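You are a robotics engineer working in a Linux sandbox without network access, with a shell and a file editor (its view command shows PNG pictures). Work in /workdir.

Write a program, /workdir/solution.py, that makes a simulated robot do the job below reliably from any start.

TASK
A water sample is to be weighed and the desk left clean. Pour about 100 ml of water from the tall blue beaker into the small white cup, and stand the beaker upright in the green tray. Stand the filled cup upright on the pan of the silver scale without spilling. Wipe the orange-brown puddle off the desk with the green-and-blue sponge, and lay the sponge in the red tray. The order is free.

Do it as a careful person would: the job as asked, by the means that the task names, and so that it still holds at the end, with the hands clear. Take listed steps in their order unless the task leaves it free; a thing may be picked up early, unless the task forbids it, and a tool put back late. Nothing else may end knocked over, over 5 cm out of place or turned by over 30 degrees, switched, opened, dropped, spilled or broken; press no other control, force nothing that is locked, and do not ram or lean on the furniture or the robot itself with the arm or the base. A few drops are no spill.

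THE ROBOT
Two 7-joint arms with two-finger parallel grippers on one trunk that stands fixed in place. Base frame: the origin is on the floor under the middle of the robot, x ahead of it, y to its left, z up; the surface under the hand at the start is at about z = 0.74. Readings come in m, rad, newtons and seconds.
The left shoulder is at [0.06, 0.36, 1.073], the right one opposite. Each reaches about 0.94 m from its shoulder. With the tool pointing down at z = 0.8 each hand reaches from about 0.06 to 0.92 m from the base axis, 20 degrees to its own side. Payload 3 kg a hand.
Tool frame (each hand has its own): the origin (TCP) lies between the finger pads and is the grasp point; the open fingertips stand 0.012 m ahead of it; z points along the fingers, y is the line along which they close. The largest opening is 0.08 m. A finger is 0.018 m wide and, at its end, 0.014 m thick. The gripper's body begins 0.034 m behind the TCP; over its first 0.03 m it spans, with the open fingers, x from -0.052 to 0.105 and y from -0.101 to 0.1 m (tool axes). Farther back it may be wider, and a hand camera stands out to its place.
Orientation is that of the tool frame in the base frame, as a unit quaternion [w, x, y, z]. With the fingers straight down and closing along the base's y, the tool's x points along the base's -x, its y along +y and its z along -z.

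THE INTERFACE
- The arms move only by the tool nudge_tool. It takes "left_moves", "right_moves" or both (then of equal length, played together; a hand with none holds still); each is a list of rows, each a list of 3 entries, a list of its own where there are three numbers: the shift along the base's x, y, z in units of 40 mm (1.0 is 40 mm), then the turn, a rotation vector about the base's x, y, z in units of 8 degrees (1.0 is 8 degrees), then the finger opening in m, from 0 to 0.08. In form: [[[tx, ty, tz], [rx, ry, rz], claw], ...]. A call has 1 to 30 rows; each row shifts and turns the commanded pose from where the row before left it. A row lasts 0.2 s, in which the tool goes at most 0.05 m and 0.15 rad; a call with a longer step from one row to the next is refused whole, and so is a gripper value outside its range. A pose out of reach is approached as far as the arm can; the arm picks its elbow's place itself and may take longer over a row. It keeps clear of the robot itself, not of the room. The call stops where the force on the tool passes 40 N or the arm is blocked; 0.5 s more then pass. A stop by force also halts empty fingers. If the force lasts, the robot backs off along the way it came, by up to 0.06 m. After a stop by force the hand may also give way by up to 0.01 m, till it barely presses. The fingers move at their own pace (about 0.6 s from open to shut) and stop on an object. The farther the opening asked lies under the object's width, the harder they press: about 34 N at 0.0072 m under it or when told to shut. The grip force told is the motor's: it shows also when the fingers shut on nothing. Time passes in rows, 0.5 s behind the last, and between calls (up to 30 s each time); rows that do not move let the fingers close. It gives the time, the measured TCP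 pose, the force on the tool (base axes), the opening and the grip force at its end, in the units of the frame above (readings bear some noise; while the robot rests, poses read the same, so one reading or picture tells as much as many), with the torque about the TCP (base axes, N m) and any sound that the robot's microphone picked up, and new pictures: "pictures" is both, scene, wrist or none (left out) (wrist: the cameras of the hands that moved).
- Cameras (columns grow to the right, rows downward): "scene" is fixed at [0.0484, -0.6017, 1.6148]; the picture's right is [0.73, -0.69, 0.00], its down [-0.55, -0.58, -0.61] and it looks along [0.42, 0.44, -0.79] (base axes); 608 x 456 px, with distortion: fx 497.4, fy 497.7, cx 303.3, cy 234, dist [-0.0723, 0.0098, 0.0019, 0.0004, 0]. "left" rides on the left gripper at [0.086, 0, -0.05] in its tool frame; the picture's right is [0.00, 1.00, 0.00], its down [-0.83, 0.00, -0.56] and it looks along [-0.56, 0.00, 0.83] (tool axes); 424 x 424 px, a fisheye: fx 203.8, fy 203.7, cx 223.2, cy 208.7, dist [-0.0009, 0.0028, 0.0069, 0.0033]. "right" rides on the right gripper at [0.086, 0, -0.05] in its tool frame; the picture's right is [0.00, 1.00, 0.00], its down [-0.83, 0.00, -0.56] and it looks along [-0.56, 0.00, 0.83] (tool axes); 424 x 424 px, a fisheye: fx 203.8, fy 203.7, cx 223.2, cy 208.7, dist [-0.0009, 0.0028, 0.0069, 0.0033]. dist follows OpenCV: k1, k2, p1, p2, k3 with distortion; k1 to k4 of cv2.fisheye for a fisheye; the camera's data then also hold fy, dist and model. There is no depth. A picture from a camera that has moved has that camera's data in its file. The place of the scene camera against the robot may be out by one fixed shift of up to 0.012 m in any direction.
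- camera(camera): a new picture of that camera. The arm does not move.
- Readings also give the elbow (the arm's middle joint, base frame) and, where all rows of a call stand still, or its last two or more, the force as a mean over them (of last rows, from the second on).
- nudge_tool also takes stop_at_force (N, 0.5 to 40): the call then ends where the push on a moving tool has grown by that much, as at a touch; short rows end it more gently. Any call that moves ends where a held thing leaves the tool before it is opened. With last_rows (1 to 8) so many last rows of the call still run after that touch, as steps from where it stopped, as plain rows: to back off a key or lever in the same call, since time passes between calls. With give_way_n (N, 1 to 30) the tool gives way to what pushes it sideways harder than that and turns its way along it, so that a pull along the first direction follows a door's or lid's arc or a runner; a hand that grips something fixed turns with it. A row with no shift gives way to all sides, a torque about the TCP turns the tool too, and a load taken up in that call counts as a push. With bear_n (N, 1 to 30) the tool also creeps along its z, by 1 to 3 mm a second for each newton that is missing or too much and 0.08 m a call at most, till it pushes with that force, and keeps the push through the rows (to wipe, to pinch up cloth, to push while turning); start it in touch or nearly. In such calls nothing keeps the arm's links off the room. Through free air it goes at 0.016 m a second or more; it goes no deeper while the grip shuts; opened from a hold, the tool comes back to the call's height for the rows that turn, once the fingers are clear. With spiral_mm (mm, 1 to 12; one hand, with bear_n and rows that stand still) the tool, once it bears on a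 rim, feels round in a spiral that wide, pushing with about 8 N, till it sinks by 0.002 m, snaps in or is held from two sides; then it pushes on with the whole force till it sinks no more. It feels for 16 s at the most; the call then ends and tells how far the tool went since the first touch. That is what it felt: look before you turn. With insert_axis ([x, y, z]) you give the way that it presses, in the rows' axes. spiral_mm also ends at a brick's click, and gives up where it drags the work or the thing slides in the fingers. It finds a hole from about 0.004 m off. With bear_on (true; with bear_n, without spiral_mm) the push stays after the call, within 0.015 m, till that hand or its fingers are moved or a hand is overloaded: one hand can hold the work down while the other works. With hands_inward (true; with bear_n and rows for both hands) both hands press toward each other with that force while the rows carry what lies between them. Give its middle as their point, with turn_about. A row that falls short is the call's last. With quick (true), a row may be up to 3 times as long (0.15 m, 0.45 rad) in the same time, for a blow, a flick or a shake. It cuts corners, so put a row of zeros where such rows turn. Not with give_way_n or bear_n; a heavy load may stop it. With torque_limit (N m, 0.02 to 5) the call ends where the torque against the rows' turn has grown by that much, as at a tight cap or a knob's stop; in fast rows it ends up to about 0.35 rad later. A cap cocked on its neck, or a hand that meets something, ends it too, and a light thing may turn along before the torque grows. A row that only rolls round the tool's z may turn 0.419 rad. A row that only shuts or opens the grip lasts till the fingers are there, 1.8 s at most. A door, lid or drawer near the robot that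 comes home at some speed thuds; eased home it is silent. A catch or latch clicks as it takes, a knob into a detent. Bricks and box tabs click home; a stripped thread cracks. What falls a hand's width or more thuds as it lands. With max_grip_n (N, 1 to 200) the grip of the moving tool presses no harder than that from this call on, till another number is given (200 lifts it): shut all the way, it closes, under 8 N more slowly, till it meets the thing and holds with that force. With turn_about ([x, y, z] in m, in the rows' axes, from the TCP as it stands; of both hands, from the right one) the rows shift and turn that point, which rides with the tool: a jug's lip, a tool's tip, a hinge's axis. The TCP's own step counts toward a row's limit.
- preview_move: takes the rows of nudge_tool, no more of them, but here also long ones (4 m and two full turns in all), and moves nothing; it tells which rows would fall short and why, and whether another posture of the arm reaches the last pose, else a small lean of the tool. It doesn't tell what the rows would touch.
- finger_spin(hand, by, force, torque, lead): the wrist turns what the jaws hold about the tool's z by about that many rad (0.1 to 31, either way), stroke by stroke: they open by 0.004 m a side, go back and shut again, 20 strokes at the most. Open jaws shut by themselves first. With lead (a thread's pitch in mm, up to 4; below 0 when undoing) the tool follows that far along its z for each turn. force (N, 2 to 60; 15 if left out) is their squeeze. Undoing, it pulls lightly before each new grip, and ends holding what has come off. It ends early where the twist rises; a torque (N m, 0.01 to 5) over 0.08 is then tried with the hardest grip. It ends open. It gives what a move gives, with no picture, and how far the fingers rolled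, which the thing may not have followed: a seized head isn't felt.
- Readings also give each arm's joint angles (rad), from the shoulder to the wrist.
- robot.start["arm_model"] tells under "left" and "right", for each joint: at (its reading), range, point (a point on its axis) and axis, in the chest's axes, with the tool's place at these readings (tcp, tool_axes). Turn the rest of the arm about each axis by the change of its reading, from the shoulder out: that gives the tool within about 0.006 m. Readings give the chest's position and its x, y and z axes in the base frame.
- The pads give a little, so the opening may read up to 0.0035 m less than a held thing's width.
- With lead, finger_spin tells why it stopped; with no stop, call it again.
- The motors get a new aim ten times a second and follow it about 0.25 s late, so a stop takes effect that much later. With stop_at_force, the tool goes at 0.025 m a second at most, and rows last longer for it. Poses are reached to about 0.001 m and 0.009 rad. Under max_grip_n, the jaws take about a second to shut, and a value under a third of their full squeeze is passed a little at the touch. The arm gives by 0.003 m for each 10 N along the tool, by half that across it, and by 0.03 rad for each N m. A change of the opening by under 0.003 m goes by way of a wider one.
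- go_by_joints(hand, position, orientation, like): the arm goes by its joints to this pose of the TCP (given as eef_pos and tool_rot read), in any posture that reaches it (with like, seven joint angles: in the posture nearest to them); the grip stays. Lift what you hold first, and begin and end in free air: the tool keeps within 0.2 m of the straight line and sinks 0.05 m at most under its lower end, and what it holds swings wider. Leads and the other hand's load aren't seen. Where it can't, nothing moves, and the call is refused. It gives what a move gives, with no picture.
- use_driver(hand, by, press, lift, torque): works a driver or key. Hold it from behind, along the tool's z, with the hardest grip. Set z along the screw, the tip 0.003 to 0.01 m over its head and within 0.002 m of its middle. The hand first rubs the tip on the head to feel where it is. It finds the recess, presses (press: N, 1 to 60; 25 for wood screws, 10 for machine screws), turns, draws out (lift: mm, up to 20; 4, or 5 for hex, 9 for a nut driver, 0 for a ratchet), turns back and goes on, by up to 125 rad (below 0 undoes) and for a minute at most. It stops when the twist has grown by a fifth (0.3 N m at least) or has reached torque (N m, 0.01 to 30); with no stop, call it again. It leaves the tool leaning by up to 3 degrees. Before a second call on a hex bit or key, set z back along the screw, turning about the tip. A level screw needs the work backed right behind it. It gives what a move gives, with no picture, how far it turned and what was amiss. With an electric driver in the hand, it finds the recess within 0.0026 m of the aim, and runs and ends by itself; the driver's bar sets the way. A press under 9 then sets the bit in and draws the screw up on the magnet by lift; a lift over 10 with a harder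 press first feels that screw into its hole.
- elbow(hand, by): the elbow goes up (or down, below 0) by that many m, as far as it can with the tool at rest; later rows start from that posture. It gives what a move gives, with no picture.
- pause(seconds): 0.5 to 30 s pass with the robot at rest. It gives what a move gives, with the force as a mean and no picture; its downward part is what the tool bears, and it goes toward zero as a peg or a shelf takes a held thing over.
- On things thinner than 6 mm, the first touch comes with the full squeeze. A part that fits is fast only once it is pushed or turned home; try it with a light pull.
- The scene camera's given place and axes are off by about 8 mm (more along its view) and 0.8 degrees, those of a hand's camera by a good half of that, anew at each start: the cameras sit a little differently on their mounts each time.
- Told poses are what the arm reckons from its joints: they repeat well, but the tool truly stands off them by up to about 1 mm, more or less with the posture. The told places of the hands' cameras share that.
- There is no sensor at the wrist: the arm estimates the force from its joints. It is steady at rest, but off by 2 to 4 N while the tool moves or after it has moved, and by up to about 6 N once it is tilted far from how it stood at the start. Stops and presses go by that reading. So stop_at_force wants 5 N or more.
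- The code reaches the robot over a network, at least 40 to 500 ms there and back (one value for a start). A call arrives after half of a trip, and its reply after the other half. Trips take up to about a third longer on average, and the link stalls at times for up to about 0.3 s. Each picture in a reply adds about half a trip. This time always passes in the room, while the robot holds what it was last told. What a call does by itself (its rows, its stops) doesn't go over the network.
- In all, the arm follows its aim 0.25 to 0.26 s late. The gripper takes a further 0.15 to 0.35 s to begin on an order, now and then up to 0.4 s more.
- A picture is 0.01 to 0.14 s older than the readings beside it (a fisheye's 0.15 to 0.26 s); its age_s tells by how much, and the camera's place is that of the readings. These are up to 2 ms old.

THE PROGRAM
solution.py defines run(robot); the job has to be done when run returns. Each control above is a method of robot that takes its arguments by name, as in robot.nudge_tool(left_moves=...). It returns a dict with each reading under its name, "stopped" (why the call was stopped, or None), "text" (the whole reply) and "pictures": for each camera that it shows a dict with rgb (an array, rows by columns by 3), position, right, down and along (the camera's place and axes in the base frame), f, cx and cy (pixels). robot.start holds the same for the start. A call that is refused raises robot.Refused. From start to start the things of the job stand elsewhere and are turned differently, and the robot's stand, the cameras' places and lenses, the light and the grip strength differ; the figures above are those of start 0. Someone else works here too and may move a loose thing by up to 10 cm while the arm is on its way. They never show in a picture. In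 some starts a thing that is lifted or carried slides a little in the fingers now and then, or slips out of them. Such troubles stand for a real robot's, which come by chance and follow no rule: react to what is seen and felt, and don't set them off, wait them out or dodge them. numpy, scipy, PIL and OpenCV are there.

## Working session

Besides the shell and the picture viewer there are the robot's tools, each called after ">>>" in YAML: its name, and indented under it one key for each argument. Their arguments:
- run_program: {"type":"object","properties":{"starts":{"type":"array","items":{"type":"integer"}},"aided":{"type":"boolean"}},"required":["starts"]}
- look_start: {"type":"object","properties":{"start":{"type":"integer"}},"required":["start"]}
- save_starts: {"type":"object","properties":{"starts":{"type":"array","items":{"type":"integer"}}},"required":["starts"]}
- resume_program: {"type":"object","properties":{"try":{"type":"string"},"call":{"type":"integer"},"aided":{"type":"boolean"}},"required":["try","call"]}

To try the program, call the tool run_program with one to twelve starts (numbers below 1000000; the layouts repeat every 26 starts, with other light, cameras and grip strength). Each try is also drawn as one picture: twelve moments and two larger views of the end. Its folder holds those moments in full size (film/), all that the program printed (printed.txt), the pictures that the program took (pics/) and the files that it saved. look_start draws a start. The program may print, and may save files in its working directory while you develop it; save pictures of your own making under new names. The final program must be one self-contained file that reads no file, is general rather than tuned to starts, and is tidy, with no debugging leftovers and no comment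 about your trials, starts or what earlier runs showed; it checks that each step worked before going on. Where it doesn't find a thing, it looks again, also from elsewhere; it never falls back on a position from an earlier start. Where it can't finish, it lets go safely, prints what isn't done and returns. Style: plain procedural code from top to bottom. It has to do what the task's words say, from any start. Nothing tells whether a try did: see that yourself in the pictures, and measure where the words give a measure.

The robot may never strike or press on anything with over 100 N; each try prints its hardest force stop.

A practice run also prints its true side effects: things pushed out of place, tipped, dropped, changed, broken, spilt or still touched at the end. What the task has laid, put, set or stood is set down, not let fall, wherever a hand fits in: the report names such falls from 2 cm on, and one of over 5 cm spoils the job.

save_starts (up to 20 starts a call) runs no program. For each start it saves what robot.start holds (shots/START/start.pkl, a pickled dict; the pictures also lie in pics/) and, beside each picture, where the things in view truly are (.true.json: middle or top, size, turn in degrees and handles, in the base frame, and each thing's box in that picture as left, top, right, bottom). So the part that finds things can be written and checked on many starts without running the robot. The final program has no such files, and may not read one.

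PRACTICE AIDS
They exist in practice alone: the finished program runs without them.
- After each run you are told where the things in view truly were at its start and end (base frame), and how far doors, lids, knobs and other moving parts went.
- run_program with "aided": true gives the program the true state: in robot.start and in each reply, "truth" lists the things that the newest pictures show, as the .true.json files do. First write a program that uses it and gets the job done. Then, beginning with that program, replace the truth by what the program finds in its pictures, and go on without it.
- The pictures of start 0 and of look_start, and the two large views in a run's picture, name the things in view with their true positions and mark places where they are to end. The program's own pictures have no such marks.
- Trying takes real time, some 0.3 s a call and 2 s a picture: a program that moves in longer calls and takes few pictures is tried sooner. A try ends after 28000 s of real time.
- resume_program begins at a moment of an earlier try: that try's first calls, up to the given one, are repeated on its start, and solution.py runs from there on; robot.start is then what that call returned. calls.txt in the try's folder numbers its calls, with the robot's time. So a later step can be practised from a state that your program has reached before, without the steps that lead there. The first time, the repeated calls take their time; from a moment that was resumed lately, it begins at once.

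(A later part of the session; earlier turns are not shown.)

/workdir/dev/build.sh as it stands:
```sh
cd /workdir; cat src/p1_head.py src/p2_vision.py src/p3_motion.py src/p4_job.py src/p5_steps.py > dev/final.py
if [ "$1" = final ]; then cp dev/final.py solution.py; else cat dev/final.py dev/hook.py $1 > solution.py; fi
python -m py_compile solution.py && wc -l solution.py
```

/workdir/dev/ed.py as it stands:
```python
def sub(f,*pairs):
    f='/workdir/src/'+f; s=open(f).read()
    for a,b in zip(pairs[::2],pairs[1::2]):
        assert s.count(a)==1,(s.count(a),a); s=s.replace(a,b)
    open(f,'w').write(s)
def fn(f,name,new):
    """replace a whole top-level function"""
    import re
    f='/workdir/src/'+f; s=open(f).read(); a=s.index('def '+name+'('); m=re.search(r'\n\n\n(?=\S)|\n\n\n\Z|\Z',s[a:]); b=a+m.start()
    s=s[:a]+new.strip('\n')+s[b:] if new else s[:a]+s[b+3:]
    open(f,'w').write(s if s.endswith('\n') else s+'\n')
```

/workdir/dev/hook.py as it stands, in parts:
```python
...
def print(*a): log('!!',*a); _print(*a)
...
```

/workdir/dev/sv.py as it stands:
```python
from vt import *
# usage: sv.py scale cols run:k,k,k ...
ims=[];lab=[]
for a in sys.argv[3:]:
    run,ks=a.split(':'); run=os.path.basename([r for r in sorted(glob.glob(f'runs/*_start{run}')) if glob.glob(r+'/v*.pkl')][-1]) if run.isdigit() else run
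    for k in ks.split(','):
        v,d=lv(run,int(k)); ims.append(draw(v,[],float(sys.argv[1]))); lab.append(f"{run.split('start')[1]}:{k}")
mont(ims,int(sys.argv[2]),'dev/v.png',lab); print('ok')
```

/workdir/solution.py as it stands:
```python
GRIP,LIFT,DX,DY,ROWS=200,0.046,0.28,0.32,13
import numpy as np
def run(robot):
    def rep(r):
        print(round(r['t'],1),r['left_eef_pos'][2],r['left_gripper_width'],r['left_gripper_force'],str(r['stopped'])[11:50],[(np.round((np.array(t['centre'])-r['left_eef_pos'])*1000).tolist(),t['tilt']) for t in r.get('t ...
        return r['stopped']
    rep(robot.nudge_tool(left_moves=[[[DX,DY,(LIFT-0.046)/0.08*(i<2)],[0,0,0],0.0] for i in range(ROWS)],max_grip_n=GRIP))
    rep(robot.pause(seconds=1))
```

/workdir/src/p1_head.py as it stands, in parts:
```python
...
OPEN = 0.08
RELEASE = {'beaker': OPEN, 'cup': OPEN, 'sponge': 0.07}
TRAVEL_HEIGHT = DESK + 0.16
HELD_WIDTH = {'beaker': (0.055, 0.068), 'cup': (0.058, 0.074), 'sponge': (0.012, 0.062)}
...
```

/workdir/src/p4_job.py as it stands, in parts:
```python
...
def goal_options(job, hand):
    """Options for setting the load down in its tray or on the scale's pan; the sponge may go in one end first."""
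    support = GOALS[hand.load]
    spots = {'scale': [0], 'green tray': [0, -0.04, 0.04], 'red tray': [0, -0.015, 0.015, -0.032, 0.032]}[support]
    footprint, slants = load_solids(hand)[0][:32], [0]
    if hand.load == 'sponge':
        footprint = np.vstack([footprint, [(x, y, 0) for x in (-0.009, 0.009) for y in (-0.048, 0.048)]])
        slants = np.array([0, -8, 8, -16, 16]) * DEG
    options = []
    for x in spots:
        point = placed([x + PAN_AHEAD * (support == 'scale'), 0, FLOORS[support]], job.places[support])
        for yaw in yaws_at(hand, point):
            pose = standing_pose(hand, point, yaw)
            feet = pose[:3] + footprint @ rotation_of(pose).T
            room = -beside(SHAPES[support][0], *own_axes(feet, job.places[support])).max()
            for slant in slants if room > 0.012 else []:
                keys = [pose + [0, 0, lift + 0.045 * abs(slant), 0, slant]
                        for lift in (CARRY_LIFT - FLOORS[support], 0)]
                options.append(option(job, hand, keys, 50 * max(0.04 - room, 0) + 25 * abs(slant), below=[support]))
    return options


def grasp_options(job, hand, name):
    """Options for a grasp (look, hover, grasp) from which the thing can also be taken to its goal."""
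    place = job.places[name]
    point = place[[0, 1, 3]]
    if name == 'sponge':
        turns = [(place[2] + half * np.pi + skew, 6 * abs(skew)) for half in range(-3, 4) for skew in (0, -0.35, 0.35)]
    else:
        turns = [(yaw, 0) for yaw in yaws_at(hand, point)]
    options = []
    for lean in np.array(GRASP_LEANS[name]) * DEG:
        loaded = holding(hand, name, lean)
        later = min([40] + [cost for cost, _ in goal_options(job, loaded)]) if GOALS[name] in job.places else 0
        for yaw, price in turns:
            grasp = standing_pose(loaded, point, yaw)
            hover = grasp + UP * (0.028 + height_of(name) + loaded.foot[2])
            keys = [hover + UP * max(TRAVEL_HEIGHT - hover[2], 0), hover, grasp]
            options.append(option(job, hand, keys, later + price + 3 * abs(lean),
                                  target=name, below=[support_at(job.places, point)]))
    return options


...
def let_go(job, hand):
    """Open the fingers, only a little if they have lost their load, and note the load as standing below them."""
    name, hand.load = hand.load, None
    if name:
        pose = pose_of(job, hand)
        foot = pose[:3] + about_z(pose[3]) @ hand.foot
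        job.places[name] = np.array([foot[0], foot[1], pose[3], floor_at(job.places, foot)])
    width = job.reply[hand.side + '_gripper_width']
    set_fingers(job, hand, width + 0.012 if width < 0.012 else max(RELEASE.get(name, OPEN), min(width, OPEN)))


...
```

```bash
cd /workdir; sh dev/build.sh
```

```text
1219 solution.py
```

>>> run_program:
  starts: [72,70,53,64,54,77,78,79,80]
  aided: true

```text
start 72: the program ran to its end; ended at 261 s after 140 calls; force stops 0; side effects: none; picture: runs/035_start72/film.png
truly, at the start (base frame, m): blue beaker middle [0.688, -0.143, 0.8], turned 113.0 degrees; small white cup middle [0.469, -0.104, 0.779], turned -100.0 degrees; green pass tray middle [0.459, -0.42, 0.752], turned 113.0 degrees; kitchen scale pan top [0.755, 0.22, 0.758], turned -90.0 degrees; sponge middle [0.452, 0.136, 0.756]; red rework tray middle [0.77, 0.005, 0.752], turned -3.0 degrees; kitchen scale tare button middle [0.651, 0.165, 0.759], slid to -0.0 (shut 0.0, open 0.002); kitchen scale middle [0.737, 0.22, 0.749], turned -90.0 degrees; small monitor middle [0.846, -0.354, 0.932], turned 90.0 degrees
truly, at the end (base frame, m): blue beaker middle [0.459, -0.419, 0.804], turned 105.0 degrees; small white cup middle [0.753, 0.221, 0.797], turned -93.0 degrees; green pass tray middle [0.459, -0.42, 0.752], turned 113.0 degrees; kitchen scale pan top [0.755, 0.22, 0.758], turned -90.0 degrees; sponge middle [0.74, 0.007, 0.76]; red rework tray middle [0.77, 0.005, 0.752], turned -3.0 degrees
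truly, parts that move: kitchen scale tare button slides from 0 (shut) to 2 (open) mm: -0 at the start, -0 to -0 on the way, -0 at the end
Done.

start 70: the program ran to its end; ended at 287 s after 151 calls; force stops 0; side effects: none; picture: runs/035_start70/film.png
truly, at the start (base frame, m): blue beaker middle [0.65, -0.362, 0.8], turned -83.0 degrees; small white cup middle [0.511, -0.098, 0.779], turned 64.0 degrees; green pass tray middle [0.35, -0.216, 0.752], turned 94.0 degrees; kitchen scale pan top [0.696, 0.17, 0.758], turned -90.0 degrees; sponge middle [0.355, 0.238, 0.756]; red rework tray middle [0.778, -0.06, 0.752], turned 90.0 degrees; kitchen scale tare button middle [0.592, 0.115, 0.759], slid to -0.0 (shut 0.0, open 0.002); kitchen scale middle [0.678, 0.17, 0.749], turned -90.0 degrees; small monitor middle [0.787, -0.404, 0.932], turned 90.0 degrees
truly, at the end (base frame, m): blue beaker middle [0.349, -0.215, 0.804], turned -118.0 degrees; small white cup middle [0.694, 0.171, 0.797], turned 62.0 degrees; green pass tray middle [0.35, -0.216, 0.752], turned 94.0 degrees; kitchen scale pan top [0.696, 0.17, 0.758], turned -90.0 degrees; sponge middle [0.777, -0.027, 0.76]; red rework tray middle [0.778, -0.06, 0.752], turned 90.0 degrees
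truly, parts that move: kitchen scale tare button slides from 0 (shut) to 2 (open) mm: -0 at the start, -0 to -0 on the way, -0 at the end
Done.

start 53: the program ran to its end; ended at 264 s after 141 calls; force stops 0; side effects: none; picture: runs/035_start53/film.png
truly, at the start (base frame, m): blue beaker middle [0.628, -0.303, 0.8], turned -153.0 degrees; small white cup middle [0.601, 0.031, 0.779], turned 36.0 degrees; green pass tray middle [0.401, -0.47, 0.752], turned -93.0 degrees; kitchen scale pan top [0.67, 0.22, 0.758], turned -90.0 degrees; sponge middle [0.426, 0.243, 0.756]; red rework tray middle [0.752, -0.01, 0.752], turned 90.0 degrees; small monitor middle [0.761, -0.354, 0.932], turned 90.0 degrees; kitchen scale tare button middle [0.566, 0.165, 0.759], slid to -0.0 (shut 0.0, open 0.002); kitchen scale middle [0.652, 0.22, 0.749], turned -90.0 degrees
truly, at the end (base frame, m): blue beaker middle [0.402, -0.47, 0.804], turned 139.0 degrees; small white cup middle [0.669, 0.22, 0.797], turned 39.0 degrees; green pass tray middle [0.401, -0.47, 0.752], turned -93.0 degrees; kitchen scale pan top [0.67, 0.22, 0.758], turned -90.0 degrees; sponge middle [0.751, 0.021, 0.76]; red rework tray middle [0.752, -0.01, 0.752], turned 90.0 degrees
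truly, parts that move: kitchen scale tare button slides from 0 (shut) to 2 (open) mm: -0 at the start, -0 to -0 on the way, -0 at the end
Done.

start 64: the program ran to its end; ended at 239 s after 143 calls; force stops 0; side effects: none; picture: runs/035_start64/film.png
truly, at the start (base frame, m): blue beaker middle [0.663, -0.148, 0.8], turned -168.0 degrees; small white cup middle [0.55, 0.177, 0.779], turned 166.0 degrees; green pass tray middle [0.387, -0.455, 0.752], turned 125.0 degrees; kitchen scale pan top [0.759, 0.22, 0.758], turned -90.0 degrees; sponge middle [0.398, 0.237, 0.756]; red rework tray middle [0.841, -0.01, 0.752], turned 90.0 degrees; kitchen scale tare button middle [0.655, 0.165, 0.759], slid to -0.0 (shut 0.0, open 0.002); small monitor middle [0.85, -0.354, 0.932], turned 90.0 degrees; kitchen scale middle [0.741, 0.22, 0.749], turned -90.0 degrees
truly, at the end (base frame, m): blue beaker middle [0.388, -0.457, 0.804], turned -156.0 degrees; small white cup middle [0.761, 0.219, 0.797], turned 160.0 degrees; green pass tray middle [0.387, -0.455, 0.752], turned 125.0 degrees; kitchen scale pan top [0.759, 0.22, 0.758], turned -90.0 degrees; sponge middle [0.84, 0.023, 0.76]; red rework tray middle [0.841, -0.01, 0.752], turned 90.0 degrees
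truly, parts that move: kitchen scale tare button slides from 0 (shut) to 2 (open) mm: -0 at the start, -0 to -0 on the way, -0 at the end
Done.

start 54: the program ran to its end; ended at 246 s after 153 calls; force stops 0; side effects: none; picture: runs/035_start54/film.png
truly, at the start (base frame, m): blue beaker middle [0.471, -0.195, 0.8], turned -82.0 degrees; small white cup middle [0.613, 0.076, 0.779], turned 0.0 degrees; green pass tray middle [0.461, -0.447, 0.752], turned -52.0 degrees; kitchen scale pan top [0.702, 0.27, 0.758], turned -90.0 degrees; sponge middle [0.332, 0.373, 0.756]; red rework tray middle [0.784, 0.04, 0.752], turned 90.0 degrees; small monitor middle [0.794, -0.304, 0.932], turned 90.0 degrees; kitchen scale tare button middle [0.598, 0.215, 0.759], slid to -0.0 (shut 0.0, open 0.002); kitchen scale middle [0.684, 0.27, 0.749], turned -90.0 degrees
truly, at the end (base frame, m): blue beaker middle [0.46, -0.446, 0.804], turned -12.0 degrees; small white cup middle [0.702, 0.271, 0.797], turned 4.0 degrees; green pass tray middle [0.461, -0.447, 0.752], turned -52.0 degrees; kitchen scale pan top [0.702, 0.27, 0.758], turned -90.0 degrees; sponge middle [0.787, 0.075, 0.76]; red rework tray middle [0.784, 0.04, 0.752], turned 90.0 degrees
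truly, parts that move: kitchen scale tare button slides from 0 (shut) to 2 (open) mm: -0 at the start, -0 to -0 on the way, -0 at the end
Done.

start 77: the program ran to its end; ended at 236 s after 145 calls; force stops 0; side effects: sponge was dropped, not set down; sponge was let fall 14 cm into its place; picture: runs/035_start77/film.png
truly, at the start (base frame, m): blue beaker middle [0.664, -0.433, 0.8], turned -119.0 degrees; small white cup middle [0.637, -0.094, 0.779], turned 83.0 degrees; green pass tray middle [0.472, -0.442, 0.752], turned 72.0 degrees; kitchen scale pan top [0.738, 0.22, 0.758], turned -90.0 degrees; sponge middle [0.552, 0.142, 0.756]; red rework tray middle [0.82, -0.01, 0.752], turned 90.0 degrees; kitchen scale tare button middle [0.634, 0.165, 0.759], slid to -0.0 (shut 0.0, open 0.002); kitchen scale middle [0.72, 0.22, 0.749], turned -90.0 degrees; small monitor middle [0.83, -0.354, 0.932], turned 90.0 degrees
truly, at the end (base frame, m): blue beaker middle [0.468, -0.442, 0.804], turned 56.0 degrees; small white cup middle [0.738, 0.22, 0.797], turned 79.0 degrees; green pass tray middle [0.472, -0.442, 0.752], turned 72.0 degrees; kitchen scale pan top [0.738, 0.22, 0.758], turned -90.0 degrees; sponge middle [0.826, 0.021, 0.76]; red rework tray middle [0.822, -0.011, 0.752], turned 90.0 degrees
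truly, parts that move: kitchen scale tare button slides from 0 (shut) to 2 (open) mm: -0 at the start, -0 to -0 on the way, -0 at the end
Done.

start 78: the program ran to its end; ended at 238 s after 148 calls; force stops 0; side effects: none; picture: runs/035_start78/film.png
truly, at the start (base frame, m): blue beaker middle [0.531, -0.28, 0.8], turned 72.0 degrees; small white cup middle [0.503, -0.09, 0.779], turned 159.0 degrees; green pass tray middle [0.402, -0.456, 0.752], turned -179.0 degrees; kitchen scale pan top [0.568, 0.219, 0.758], turned -90.0 degrees; sponge middle [0.351, 0.105, 0.756]; red rework tray middle [0.65, -0.011, 0.752], turned 90.0 degrees; small monitor middle [0.659, -0.355, 0.932], turned 90.0 degrees; kitchen scale middle [0.55, 0.219, 0.749], turned -90.0 degrees; kitchen scale tare button middle [0.464, 0.164, 0.759], slid to -0.0 (shut 0.0, open 0.002)
truly, at the end (base frame, m): blue beaker middle [0.404, -0.456, 0.804], turned 6.0 degrees; small white cup middle [0.567, 0.218, 0.797], turned 159.0 degrees; green pass tray middle [0.402, -0.456, 0.752], turned -179.0 degrees; kitchen scale pan top [0.568, 0.219, 0.758], turned -90.0 degrees; sponge middle [0.65, 0.001, 0.76]; red rework tray middle [0.65, -0.011, 0.752], turned 90.0 degrees; small monitor middle [0.659, -0.355, 0.932], turned 90.0 degrees
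truly, parts that move: kitchen scale tare button slides from 0 (shut) to 2 (open) mm: -0 at the start, -0 to -0 on the way, -0 at the end
Done.

start 79: the program ran to its end; ended at 256 s after 141 calls; force stops 0; side effects: none; picture: runs/035_start79/film.png
truly, at the start (base frame, m): blue beaker middle [0.628, -0.303, 0.8], turned -153.0 degrees; small white cup middle [0.601, 0.031, 0.779], turned 36.0 degrees; green pass tray middle [0.401, -0.47, 0.752], turned -93.0 degrees; kitchen scale pan top [0.67, 0.22, 0.758], turned -90.0 degrees; sponge middle [0.426, 0.243, 0.756]; red rework tray middle [0.752, -0.01, 0.752], turned 90.0 degrees; small monitor middle [0.761, -0.354, 0.932], turned 90.0 degrees; kitchen scale tare button middle [0.566, 0.165, 0.759], slid to -0.0 (shut 0.0, open 0.002); kitchen scale middle [0.652, 0.22, 0.749], turned -90.0 degrees; guide rail middle [0.88, -0.149, 0.751], turned 98.0 degrees
truly, at the end (base frame, m): blue beaker middle [0.405, -0.469, 0.804], turned 136.0 degrees; small white cup middle [0.671, 0.22, 0.797], turned 39.0 degrees; green pass tray middle [0.401, -0.47, 0.752], turned -93.0 degrees; kitchen scale pan top [0.67, 0.22, 0.758], turned -90.0 degrees; sponge middle [0.752, 0.021, 0.76]; red rework tray middle [0.752, -0.01, 0.752], turned 90.0 degrees
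truly, parts that move: kitchen scale tare button slides from 0 (shut) to 2 (open) mm: -0 at the start, -0 to -0 on the way, -0 at the end
Done.

start 80: the program ran to its end; ended at 277 s after 150 calls; force stops 0; side effects: none; picture: runs/035_start80/film.png
truly, at the start (base frame, m): blue beaker middle [0.471, -0.195, 0.8], turned -82.0 degrees; small white cup middle [0.613, 0.076, 0.779], turned 0.0 degrees; green pass tray middle [0.461, -0.447, 0.752], turned -52.0 degrees; kitchen scale pan top [0.702, 0.27, 0.758], turned -90.0 degrees; sponge middle [0.332, 0.373, 0.756]; red rework tray middle [0.784, 0.04, 0.752], turned 90.0 degrees; small monitor middle [0.794, -0.304, 0.932], turned 90.0 degrees; kitchen scale tare button middle [0.598, 0.215, 0.759], slid to -0.0 (shut 0.0, open 0.002); kitchen scale middle [0.684, 0.27, 0.749], turned -90.0 degrees
truly, at the end (base frame, m): blue beaker middle [0.461, -0.447, 0.804], turned -11.0 degrees; small white cup middle [0.703, 0.269, 0.797], turned 4.0 degrees; green pass tray middle [0.461, -0.447, 0.752], turned -52.0 degrees; kitchen scale pan top [0.702, 0.27, 0.758], turned -90.0 degrees; sponge middle [0.784, 0.073, 0.76]; red rework tray middle [0.784, 0.04, 0.752], turned 90.0 degrees
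truly, parts that move: kitchen scale tare button slides from 0 (shut) to 2 (open) mm: -0 at the start, -0 to -0 on the way, -0 at the end
Done.
```

```bash
cd /workdir; tail -12 runs/035_start77/log.txt | cut -c1-230; grep -H "SLID\|!!\|NOT SEEN\|wet\|unreach\|ML" runs/035_*/log.txt | sed 's/runs.035_start//;s/.log.txt//' | cut -c1-150 | grep -v "Done\.$"
```

```text
  t169 wipe_desk>wipe>move {'bear_n': 6} stop=None z=0.7594 F=[-1.9, -3.9, 5.7] w=0.0262 
  t172 wipe_desk>wipe>move {'bear_n': 6} stop=None z=0.7644 F=[2.9, 0.6, 7.1] w=0.0262 
  t176 wipe_desk>wipe>move {'bear_n': 6} stop=None z=0.763 F=[-1.0, -2.8, 4.8] w=0.0262 
  t177 SLID sponge wipe_desk>wipe>move [-7.   0.3 10. ] tilt None top 28 lean 0 w 0.0255
  t179 v22 wet orange []
  t186 v23 stow>put_away>arrive red tray SEEN err [0.2 1.5] pose [0.822, 0.021, 0.808, -204.074, -24.188] moved {}
  t190 stow>put_away>set_down>touch_down {'stop_at_force': 5} stop=stopped in row 13 (left hand): z=0.7755 F=[-0.8, 1.6, 1.5] w=0.0255 
  t192 stow>put_away>set_down>touch_down {'stop_at_force': 7} stop=stopped in row 7 (left hand):  z=0.7703 F=[-1.2, 1.2, 4.0] w=0.0258 
  t194 stow>put_away>set_down>touch_down {'stop_at_force': 9} stop=stopped in row 6 (left hand):  z=0.7672 F=[0.0, 0.6, 5.7] w=0.0258 
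  t200 v24 stow>put_away sponge SEEN err [ 0.8 -0.6] pose [0.82, 0.024, 0.906, -203.899, -23.783] moved {'sponge': [6.0, -2.0]}
  t236 survey missing [] {'monitor': [0.829, -0.353], 'green tray': [0.471, -0.441], 'red tray': [0.823, -0.013], 'scale': [0.717, 0.219], 'beaker': [0.468, -0.44], 'cup': [0.74, 0.223], 'sponge': [0.822, 0.021]} puddle [] [0.4011
!! Done.
53:    ML v9 beaker 155
53:    ML v12 cup 99
53:    ML v12 beaker 58
53:    ML v18 cup 99
53:  t152 v19 wet drops []
53:  t203 v22 wet orange []
54:    ML v9 beaker 154
54:    ML v12 cup 99
54:    ML v12 beaker 60
54:    ML v18 cup 99
54:  t129 v19 wet drops [(10, [0.56, 0.154])]
54:  t166 SLID sponge wipe_desk>wipe>move [-3.4 -2.1  2.1] tilt None top 19 lean 0 w 0.0248
54:  t174 SLID sponge wipe_desk>wipe>move [-7.7  0.2 10.1] tilt None top 23 lean 0 w 0.0241
54:  t176 v22 wet orange []
64:    ML v9 beaker 153
64:    ML v12 cup 105
64:    ML v12 beaker 57
64:    ML v18 cup 101
64:  t131 v19 wet drops []
64:  t178 v22 wet orange []
70:    ML v9 beaker 156
70:    ML v12 cup 104
70:    ML v12 beaker 59
70:    ML v18 cup 102
70:  t148 v19 wet drops [(8, [0.468, -0.035])]
70:  t203 v22 wet orange []
72:    ML v9 beaker 157
72:    ML v12 cup 102
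72:    ML v12 beaker 58
72:    ML v18 cup 98
72:  t151 v19 wet drops []
72:  t202 v22 wet orange []
77:    ML v9 beaker 153
77:    ML v12 cup 101
77:    ML v12 beaker 111
77:    ML v18 cup 101
77:  t134 v19 wet drops []
77:  t162 SLID sponge wipe_desk>wipe>move [-2.9 -2.6  1.4] tilt None top 27 lean -1 w 0.0262
77:  t177 SLID sponge wipe_desk>wipe>move [-7.   0.3 10. ] tilt None top 28 lean 0 w 0.0255
77:  t179 v22 wet orange []
78:    ML v9 beaker 155
78:    ML v12 cup 101
78:    ML v12 beaker 63
78:    ML v18 cup 104
78:  t132 v19 wet drops [(11, [0.491, 0.012])]
78:  t176 v22 wet orange []
79:    ML v9 beaker 156
79:    ML v12 cup 102
79:    ML v12 beaker 57
79:    ML v18 cup 102
79:  t150 v19 wet drops []
79:  t200 v22 wet orange []
80:    ML v9 beaker 154
80:    ML v12 cup 99
80:    ML v12 beaker 56
80:    ML v18 cup 101
80:  t151 v19 wet drops [(4, [0.558, 0.158])]
80:  t201 v22 wet orange []
```

```bash
cd /workdir; export PYTHONPATH=dev:$PYTHONPATH; ls runs/035_start77/film; grep -n "" runs/035_start77/calls.txt | sed -n '108,126p' | cut -c1-220; grep "HOLD sponge\|sponge SEEN" runs/035_start77/log.txt | cut -c1-200; python dev/sv.py 1.2 4 035_start77:21,22,23,24
```

```text
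00_0s.png
01_20s.png
02_32s.png
03_56s.png
04_72s.png
05_96s.png
06_108s.png
07_133s.png
08_150s.png
09_178s.png
10_201s.png
11_236s.png
108:108 187.1 s nudge_tool
109:109 190.4 s nudge_tool
110:110 192.4 s nudge_tool
111:111 194.3 s nudge_tool
112:112 197.2 s nudge_tool
113:113 199.4 s nudge_tool
114:114 200.4 s nudge_tool
115:115 200.8 s preview_move
116:116 207.5 s nudge_tool
117:117 208.7 s nudge_tool
118:118 209.9 s nudge_tool
119:119 210.0 s preview_move
120:120 210.8 s nudge_tool
121:121 212.0 s nudge_tool
122:122 212.1 s preview_move
123:123 212.8 s nudge_tool
124:124 212.9 s preview_move
125:125 214.8 s nudge_tool
126:126 215.6 s nudge_tool
  t138 v20 wipe_desk>pick_up>arrive sponge SEEN err [-0.2  1.1] pose [0.552, 0.141, 0.9, -50.467, -24.006] moved {}
  t141 v21 wipe_desk>pick_up sponge SEEN err [-2.3  1. ] pose [0.552, 0.143, 0.8, -50.366, -24.016] moved {}
  t150 HOLD sponge wipe_desk>pick_up>move [-7.8 -0.4  9.5] tilt None top 29 lean 0 w 0.0262
  t200 v24 stow>put_away sponge SEEN err [ 0.8 -0.6] pose [0.82, 0.024, 0.906, -203.899, -23.783] moved {'sponge': [6.0, -2.0]}
ok
```

View /workdir/dev/v.png

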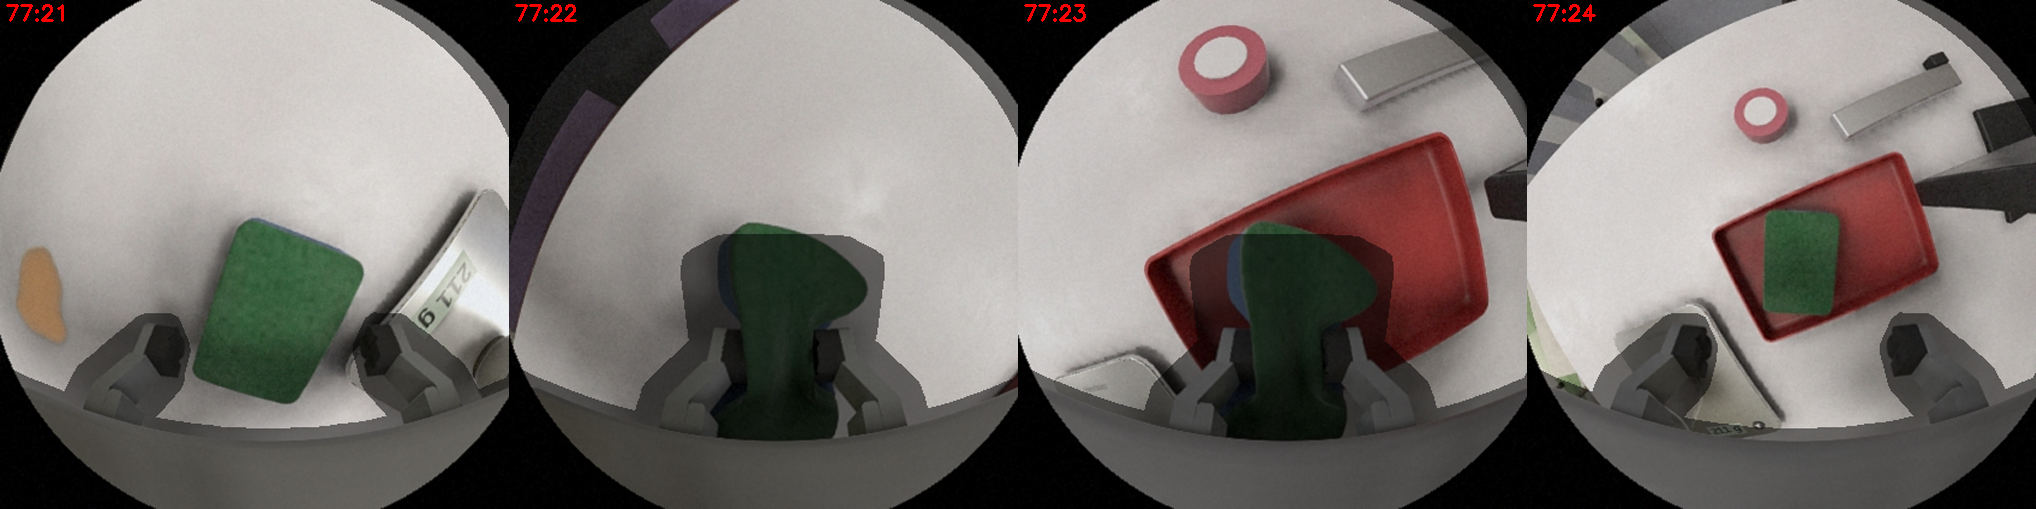

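```bash
cd /workdir; grep -H "HOLD sponge" runs/02[15]_*/log.txt runs/035_*/log.txt | sed 's/runs.//;s/.log.txt//;s/wipe_desk>pick_up>move//' | cut -c1-120 | while read l; do r=$(echo $l | cut -d: -f1); echo "$l $(grep 'pick_up sponge' runs/$r/log.txt | head -1 | sed -E 's/.*pose \[.*, ([-0-9.]+)\] moved.*/\1/')"; done | awk '!s[$1]++' | sed 's/HOLD sponge//; s/tilt None//; s/lean 0//'
```

```text
021_start53:  t243   [-0.6 -0.   8.3]  top 17  w 0.0244 -0.025
021_start55:  t149   [-3.4  0.3  7.3]  top 18  w 0.0245 -12.175
021_start56:  t160   [-0.1 -0.4  9.4]  top 18  w 0.0241 10.051
021_start57:  t145   [-0.7 -0.3  8.9]  top 18  w 0.0253 0.403
021_start58:  t162   [-2.9 -0.7  7.5]  top 18  w 0.0261 -12.018
021_start59:  t154   [0.9 0.2 7.7]  top 17  w 0.023 0.203
021_start60:  t134   [-2.8  0.   7.1]  top 18  w 0.0252 -12.03
021_start61:  t141   [-0.   0.2  6.8]  top 17  w 0.027 -0.247
021_start62:  t172   [0.1 0.3 6.1]  top 17  w 0.0266 -0.323
021_start63:  t152   [-1.6 -0.5  8.2]  top 18  w 0.0251 -12.037
021_start64:  t158   [-4.2 -0.   9. ]  top 19  w 0.0236 -24.011
025_start65:  t149   [-0.1 -0.7  7.5]  top 17  w 0.0253 0.197
025_start66:  t163   [ 1.2 -0.3  8.4]  top 18  w 0.0251 9.884
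025_start67:  t175   [-0.5 -0.8  7.2]  top 17  w 0.0255 0.088
025_start68:  t144   [-5.2  0.6  8.5]  top 19  w 0.0241 -23.929
025_start69:  t156   [-5.  -0.2  8.9]  top 19  w 0.0248 -23.802
025_start70:  t171   [-4.  -0.3  5.9]  top 18  w 0.0248 -24.031
025_start71:  t144   [-0.4 -0.1  7.5]  top 17  w 0.0252 0.465
025_start72:  t370  stow>pick_up>move [-0.3 -0.4  6.4]  top 17  w 0.0247 10.252
025_start73:  t198   [-4.2 -0.9  6.9]  top 18  w 0.0248 -24.133
025_start74:  t178   [ 0.1 -0.3  7. ]  top 17  w 0.0247 0.077
025_start75:  t154   [-4.4  0.2  7. ]  top 18  w 0.026 -24.013
025_start76:  t150   [-6.6 -0.3  7.9]  top 20  w 0.0241 -32.056
035_start53:  t170   [-1.1 -0.2  8. ]  top 18  w 0.0246 0.102
035_start54:  t146   [-8.2 -0.6  9.8]  top 23  w 0.0241 -24.154
035_start64:  t148   [-4.8  0.2  7.7]  top 19  w 0.0236 -24.122
035_start70:  t168   [-5.5 -0.4  8.3]  top 19  w 0.0245 -23.79
035_start72:  t169   [-0.9 -0.5  8.1]  top 18  w 0.024 0.086
035_start77:  t150   [-7.8 -0.4  9.5]  top 29  w 0.0262 -24.016
035_start78:  t148   [-1.  -0.6  6.6]  top 17  w 0.0246 -0.031
035_start79:  t168   [-0.8 -0.3  5.5]  top 17  w 0.0252 0.04
035_start80:  t169   [-4.7 -0.7  7.3]  top 19  w 0.0255 -23.884
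```

```bash
cd /workdir/src; cat > /tmp/e.py <<'E'
from ed import *
sub('p1_head.py',"RELEASE = {'beaker': OPEN, 'cup': OPEN, 'sponge': 0.07}\n","")
sub('p4_job.py',"max(RELEASE.get(name, OPEN), min(width, OPEN)))","OPEN)","6 * abs(skew)","12 * abs(skew)","for y in (-0.048, 0.048)","for y in (-0.05, 0.05)")
E
PYTHONPATH=../dev:$PYTHONPATH python /tmp/e.py; cd ..; echo "POUR_TILT=76.0" > /tmp/x.py; sh dev/build.sh /tmp/x.py
```

```text
1219 solution.py
```

>>> run_program:
  starts: [77,81]
  aided: true

```text
start 77: the program ran to its end; ended at 239 s after 149 calls; force stops 0; side effects: none; picture: runs/036_start77/film.png
truly, at the start (base frame, m): blue beaker middle [0.664, -0.433, 0.8], turned -119.0 degrees; small white cup middle [0.637, -0.094, 0.779], turned 83.0 degrees; green pass tray middle [0.472, -0.442, 0.752], turned 72.0 degrees; kitchen scale pan top [0.738, 0.22, 0.758], turned -90.0 degrees; sponge middle [0.552, 0.142, 0.756]; red rework tray middle [0.82, -0.01, 0.752], turned 90.0 degrees; kitchen scale tare button middle [0.634, 0.165, 0.759], slid to -0.0 (shut 0.0, open 0.002); kitchen scale middle [0.72, 0.22, 0.749], turned -90.0 degrees; small monitor middle [0.83, -0.354, 0.932], turned 90.0 degrees
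truly, at the end (base frame, m): blue beaker middle [0.469, -0.444, 0.804], turned 55.0 degrees; small white cup middle [0.738, 0.22, 0.797], turned 80.0 degrees; green pass tray middle [0.472, -0.442, 0.752], turned 72.0 degrees; kitchen scale pan top [0.738, 0.22, 0.758], turned -90.0 degrees; sponge middle [0.819, 0.023, 0.76]; red rework tray middle [0.82, -0.01, 0.752], turned 90.0 degrees
truly, parts that move: kitchen scale tare button slides from 0 (shut) to 2 (open) mm: -0 at the start, -0 to -0 on the way, -0 at the end
Done.

start 81: the program ran to its end; ended at 317 s after 187 calls; force stops 0; side effects: spilled 77 ml or g; something was spilt; picture: runs/036_start81/film.png
truly, at the start (base frame, m): blue beaker middle [0.503, -0.004, 0.8], turned 160.0 degrees; small white cup middle [0.469, 0.141, 0.779], turned -158.0 degrees; green pass tray middle [0.397, -0.304, 0.752], turned 50.0 degrees; kitchen scale pan top [0.568, 0.308, 0.758], turned -90.0 degrees; sponge middle [0.367, 0.268, 0.756]; red rework tray middle [0.65, 0.078, 0.752], turned 90.0 degrees; small monitor middle [0.659, -0.266, 0.932], turned 90.0 degrees; kitchen scale middle [0.55, 0.308, 0.749], turned -90.0 degrees; guide rail middle [0.778, -0.061, 0.751], turned 98.0 degrees; kitchen scale tare button middle [0.464, 0.253, 0.759], slid to -0.0 (shut 0.0, open 0.002); wire spool middle [0.798, 0.084, 0.755], turned 90.0 degrees
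truly, at the end (base frame, m): blue beaker middle [0.399, -0.303, 0.804], turned 159.0 degrees; small white cup middle [0.573, 0.319, 0.797], turned -50.0 degrees; green pass tray middle [0.397, -0.304, 0.752], turned 50.0 degrees; kitchen scale pan top [0.572, 0.32, 0.758], turned -93.0 degrees; sponge middle [0.653, 0.11, 0.76]; red rework tray middle [0.652, 0.076, 0.752], turned 90.0 degrees; small monitor middle [0.659, -0.266, 0.932], turned 90.0 degrees; kitchen scale tare button middle [0.465, 0.271, 0.759], slid to -0.0 (shut 0.0, open 0.002); kitchen scale middle [0.554, 0.321, 0.749], turned -93.0 degrees
truly, parts that move: kitchen scale tare button slides from 0 (shut) to 2 (open) mm: -0 at the start, -0 to -0 on the way, -0 at the end
Trying to stand the cup on the scale: the cup slipped out of the left hand
Not done: keep the sample in the cup (about 15 ml are left)
```

```bash
cd /workdir; grep "ML\|TIP" runs/036_start77/log.txt; cut -c1-200 runs/036_start81/log.txt | head -48
```

```text
    ML v9 beaker 153
    TIP 120 76.0
    ML v12 cup 68
    ML v12 beaker 94
    TIP 120 80.9
    ML v14 cup 92
    ML v14 beaker 66
    ML v20 cup 91
  t39 survey missing [] {'monitor': [0.663, -0.271], 'green tray': [0.398, -0.308], 'red tray': [0.646, 0.078], 'scale': [0.547, 0.308], 'beaker': [0.501, -0.004], 'cup': [0.467, 0.143], 'sponge': [0.
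  t47 v7 pour_sample>pick_up>arrive beaker SEEN err [0.3 0.4] pose [0.501, -0.001, 0.901, 68.856, -34.81] moved {}
  t49 v8 pour_sample>pick_up beaker SEEN err [0.5 0.3] pose [0.504, -0.002, 0.889, 68.817, -34.991] moved {}
  t57 HOLD beaker pour_sample>pick_up>move [-22.    0.1  36.4] tilt 0 top -847 lean 0 w 0.0644
    inhand v9 [  -2.7   -0.3 -103.8] err [ 0.2  0.1 -0.6]
    ML v9 beaker 157
    inhand v10 [  -3.3    0.3 -102. ] err [ 0.9 -0.6  1.4]
  t64 v10 pour_sample>bring_to_cup>arrive cup SEEN err [0.5 0.7] pose [0.371, 0.185, 0.89, 155.547, -35.236] moved {}
    TIP 156 76.0
    inhand v11 [  -3.2    0.2 -102.9] err [ 0.3  0.1 -1. ]
  t69 v11 pour_sample>tip>tip cup SEEN err [-1.   0.9] pose [0.42, 0.164, 0.87, 156.344, 1.215] moved {}
    inhand v12 [  -3.3    0.3 -102.1] err [0.9 0.4 0.6]
  t78 v12 pour_sample>bring_to_cup>arrive cup SEEN err [0.4 0.5] pose [0.372, 0.185, 0.889, 155.983, -35.017] moved {}
    ML v12 cup 65
    ML v12 beaker 95
    TIP 156 81.5
    inhand v13 [  -3.3    0.2 -102.9] err [ 0.3  0.5 -0.7]
  t83 v13 pour_sample>tip>tip cup SEEN err [-0.7  1. ] pose [0.42, 0.164, 0.871, 155.759, 1.128] moved {}
    inhand v14 [  -3.4    0.3 -102. ] err [ 0.6 -0.2  1. ]
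  t93 v14 pour_sample>bring_to_cup>arrive cup SEEN err [0.3 0.5] pose [0.372, 0.185, 0.889, 155.928, -35.105] moved {}
    ML v14 cup 98
    ML v14 beaker 59
    inhand v15 [  -2.6   -0.3 -103.3] err [ 0.1 -0.1 -0.7]
  t101 v15 stow>put_away>arrive green tray SEEN err [1.3 1. ] pose [0.399, -0.305, 0.89, 68.656, -34.83] moved {}
  t106 stow>put_away>set_down>touch_down {'stop_at_force': 5} stop=stopped in row 17 (right hand) z=0.8465 F=[-0.1, -0.4, 0.1] w=0.0641 
  t111 v16 stow>put_away beaker SEEN err [0.7 1.1] pose [0.4, -0.3, 0.91, 68.651, -34.977] moved {}
  t120 v17 stow>pick_up>arrive cup SEEN err [-0.9  0. ] pose [0.468, 0.142, 0.9, 1.948, 0.115] moved {}
  t122 v18 stow>pick_up cup SEEN err [1.1 1. ] pose [0.468, 0.141, 0.846, 1.948, 0.115] moved {}
  t132 HOLD cup stow>pick_up>move [ 0.6  0.1 46.4] tilt 0 top -794 lean 0 w 0.0699
  t135 SLID cup stow>put_away>arrive>travel>move [-23.7 -29.7  49.6] tilt 85 top -791 lean 0 w 0.056
  t135 stow>put_away>arrive>travel>move {} stop=stopped in row 10 (left hand): z=0.8406 F=[-1.0, 1.4, 0.1] w=0.056 
!! Trying to stand the cup on the scale: the cup slipped out of the left hand
  t172 survey missing [] {'monitor': [0.663, -0.27], 'green tray': [0.398, -0.308], 'red tray': [0.65, 0.075], 'scale': [0.552, 0.32], 'beaker': [0.4, -0.304], 'cup': [0.545, 0.182], 'sponge': [0.365,
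  t180 v25 stow>pick_up>arrive cup SEEN err [ 1.8 -0.2] pose [0.546, 0.182, 0.9, -50.055, 0.104] moved {}
  t182 v26 stow>pick_up cup SEEN err [-0.9 -0.2] pose [0.547, 0.182, 0.846, -50.055, 0.104] moved {}
  t191 HOLD cup stow>pick_up>move [-0.3 -0.1 16. ] tilt 0 top -826 lean 0 w 0.0676
  t194 v27 stow>put_away>arrive scale SEEN err [ 0.3 -0. ] pose [0.57, 0.318, 0.841, -49.542, -0.36] moved {}
  t199 stow>put_away>set_down>touch_down {'stop_at_force': 5} stop=stopped in row 12 (left hand): z=0.8133 F=[0.1, -1.0, -0.6] w=0.0676 
  t204 v28 stow>put_away cup SEEN err [ 1.2 -0.5] pose [0.572, 0.32, 0.91, -49.646, 0.096] moved {}
    ML v28 cup 15
  t212 v29 wet drops []
  t216 v30 wipe_desk>pick_up>arrive sponge SEEN err [-2.2  0.2] pose [0.365, 0.27, 0.901, -0.887, -12.285] moved {}
  t219 v31 wipe_desk>pick_up sponge SEEN err [-1.4 -0.9] pose [0.365, 0.268, 0.8, -0.96, -12.063] moved {}
  t228 HOLD sponge wipe_desk>pick_up>move [-3.2 -0.2  7.9] tilt None top 18 lean 0 w 0.0246
  t237 wipe_desk>wipe>touch_down {'stop_at_force': 5} stop=stopped in row 19 (left hand): z=0.7618 F=[-1.4, -0.7, 2.2] w=0.0249 
  t241 wipe_desk>wipe>move {'bear_n': 6} stop=None z=0.7599 F=[0.1, -4.3, 5.7] w=0.0249 
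  t244 wipe_desk>wipe>move {'bear_n': 6} stop=None z=0.7591 F=[-3.0, 4.4, 6.8] w=0.0249 
  t248 wipe_desk>wipe>move {'bear_n': 6} stop=None z=0.7584 F=[-1.0, -5.1, 7.8] w=0.0249 
```

View /workdir/runs/036_start81/film.png

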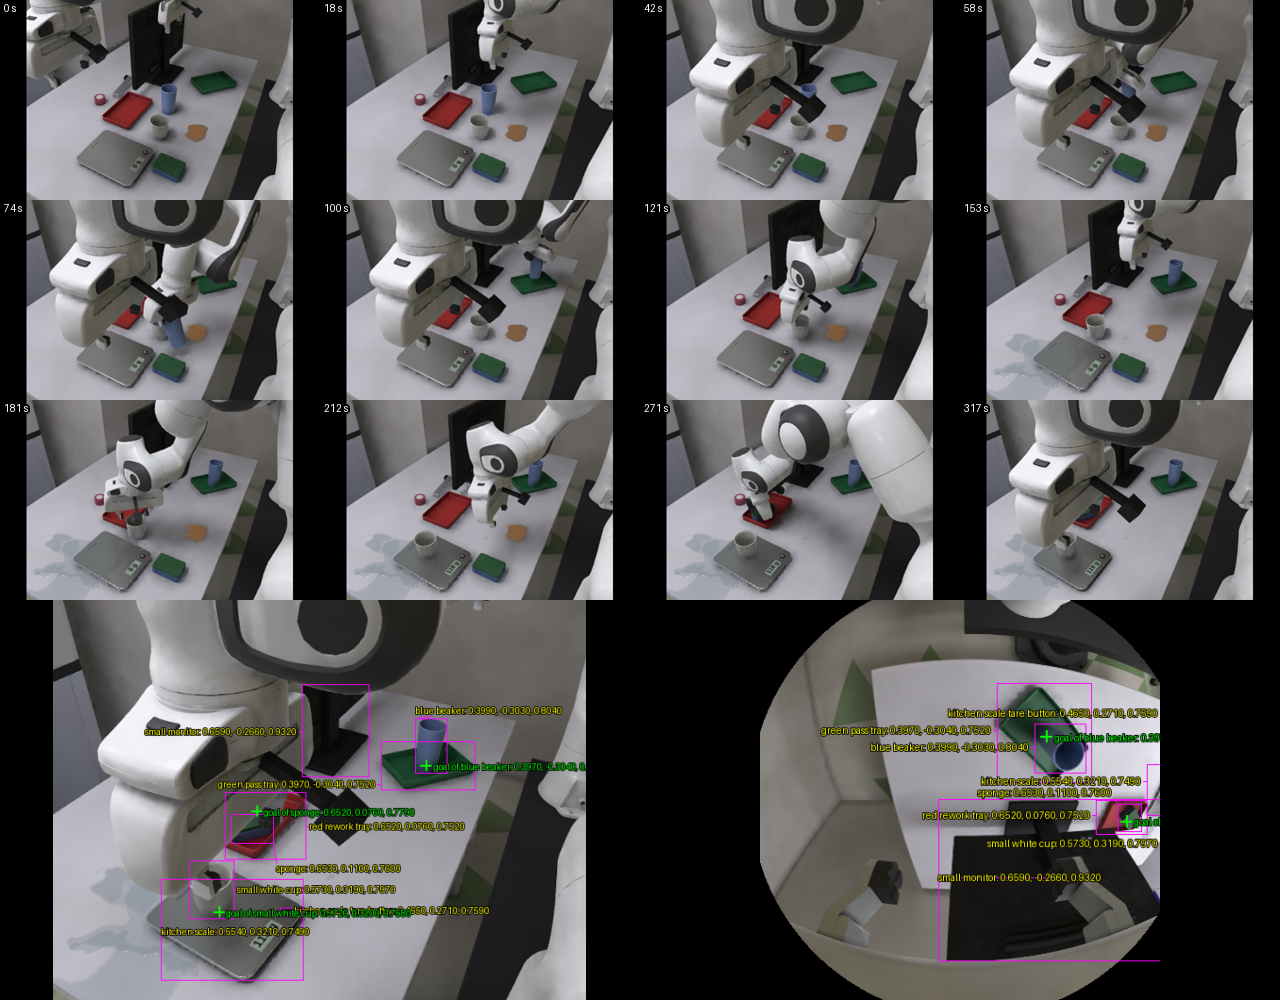

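```bash
cd /workdir; cat dev/slip.py; grep -n "" runs/036_start81/calls.txt | sed -n '66,84p' | cut -c1-120
```

```text
import numpy as np
def run(robot):
    def rep(r):
        print(round(r['t'],1),r['left_eef_pos'][2],r['left_gripper_width'],r['left_gripper_force'],str(r['stopped'])[11:50],[(np.round((np.array(t['centre'])-r['left_eef_pos'])*1000).tolist(),t['tilt']) for t in r.get('truth') or [] if 'cup' in t['name']])
        return r['stopped']
    rep(robot.nudge_tool(left_moves=[[[DX,DY,(LIFT-0.046)/0.08*(i<2)],[0,0,0],0.0] for i in range(ROWS)],max_grip_n=GRIP))
    rep(robot.pause(seconds=1))
66:66 115.2 s preview_move
67:67 118.7 s nudge_tool
68:68 119.8 s nudge_tool
69:69 121.2 s nudge_tool
70:70 122.2 s nudge_tool
71:71 123.5 s nudge_tool
72:72 126.8 s nudge_tool
73:73 129.4 s nudge_tool
74:74 131.9 s nudge_tool
75:75 132.2 s preview_move
76:76 134.9 s nudge_tool
77:77 136.7 s nudge_tool
78:78 138.3 s nudge_tool
79:79 138.6 s preview_move
80:80 141.4 s nudge_tool
81:81 142.9 s nudge_tool
82:82 143.2 s preview_move
83:83 144.2 s nudge_tool
84:84 144.4 s preview_move
```

```bash
cd /workdir; cat > dev/slip2.py <<'E'
import numpy as np
def run(robot):
    def rep(r):
        print(round(r['t'],1),r['left_eef_pos'][2],r['left_gripper_width'],r['left_gripper_force'],r['left_force'],str(r['stopped'])[11:50],[(np.round((np.array(t['centre'])-r['left_eef_pos'])*1000).tolist(),t['tilt']) for t in r.get('truth') or [] if 'cup' in t['name']])
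        return r['stopped']
    Z=[[0,0,0],[0,0,0],0.0]
    rep(robot.nudge_tool(left_moves=[Z]*3,max_grip_n=GRIP))
    n=int(np.ceil(LIFT/.008))
    rep(robot.nudge_tool(left_moves=[[[0,0,LIFT/n/.04],[0,0,0],0.0]]*n))
    for i in range(6): rep(robot.nudge_tool(left_moves=[[[0.3*(-1)**(i+1),0,0],[0,0,0],0.0]]*4))
E
(cat dev/slip2.py; echo "GRIP,LIFT=200,0.046") > solution.py
```

```text
(no output)
```

>>> resume_program:
  try: "036_start81"
  call: 72
  aided: true

```text
start 81: the program ran to its end; ended at 141 s after 8 calls; force stops 0; side effects: white cup is still touched; sponge was laid on the spill, not wiped over it; picture: runs/037_start81/film.png
truly, at the start (base frame, m): blue beaker middle [0.503, -0.004, 0.8], turned 160.0 degrees; small white cup middle [0.469, 0.141, 0.779], turned -158.0 degrees; green pass tray middle [0.397, -0.304, 0.752], turned 50.0 degrees; kitchen scale pan top [0.568, 0.308, 0.758], turned -90.0 degrees; sponge middle [0.367, 0.268, 0.756]; red rework tray middle [0.65, 0.078, 0.752], turned 90.0 degrees; small monitor middle [0.659, -0.266, 0.932], turned 90.0 degrees; kitchen scale middle [0.55, 0.308, 0.749], turned -90.0 degrees; guide rail middle [0.778, -0.061, 0.751], turned 98.0 degrees; kitchen scale tare button middle [0.464, 0.253, 0.759], slid to -0.0 (shut 0.0, open 0.002); wire spool middle [0.798, 0.084, 0.755], turned 90.0 degrees
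truly, at the end (base frame, m): blue beaker middle [0.399, -0.303, 0.804], turned 159.0 degrees; small white cup middle [0.469, 0.145, 0.796], turned -152.0 degrees; green pass tray middle [0.397, -0.304, 0.752], turned 50.0 degrees; kitchen scale pan top [0.568, 0.308, 0.758], turned -90.0 degrees; sponge middle [0.367, 0.268, 0.756]; red rework tray middle [0.65, 0.078, 0.752], turned 90.0 degrees; kitchen scale tare button middle [0.464, 0.253, 0.759], slid to -0.0 (shut 0.0, open 0.002); kitchen scale middle [0.55, 0.308, 0.749], turned -90.0 degrees; wire spool middle [0.798, 0.084, 0.755], turned 90.0 degrees; guide rail middle [0.778, -0.061, 0.751], turned 98.0 degrees; small monitor middle [0.659, -0.266, 0.932], turned 90.0 degrees
truly, parts that move: kitchen scale tare button slides from 0 (shut) to 2 (open) mm: -0 at the start, -0 to -0 on the way, -0 at the end
128.8 0.7942 0.0684 35.2 [-0.4, -0.8, -1.4]  [([-0.0, -0.0, -15.0], 0)]
131.3 0.8405 0.0696 34.7 [-1.8, -1.0, -2.4]  [([0.0, 3.0, -44.0], 4)]
132.9 0.8408 0.0696 35.2 [-0.1, -1.3, -2.7]  [([-0.0, 3.0, -45.0], 5)]
134.5 0.8396 0.0696 34.9 [-0.6, 0.2, -2.6]  [([-0.0, 3.0, -45.0], 5)]
136.1 0.8404 0.0696 34.6 [-0.1, -1.7, -1.3]  [([-0.0, 3.0, -45.0], 5)]
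137.8 0.8405 0.0696 34.7 [-1.0, -0.3, -2.8]  [([-0.0, 3.0, -44.0], 5)]
139.4 0.8405 0.0696 34.7 [0.3, 1.4, -3.0]  [([-0.0, 3.0, -44.0], 5)]
141.1 0.8404 0.0696 35.2 [-0.5, 0.0, -1.3]  [([-1.0, 3.0, -45.0], 5)]
```

```bash
cd /workdir; (cat dev/slip2.py; echo "GRIP,LIFT=12,0.046") > solution.py
```

```text
(no output)
```

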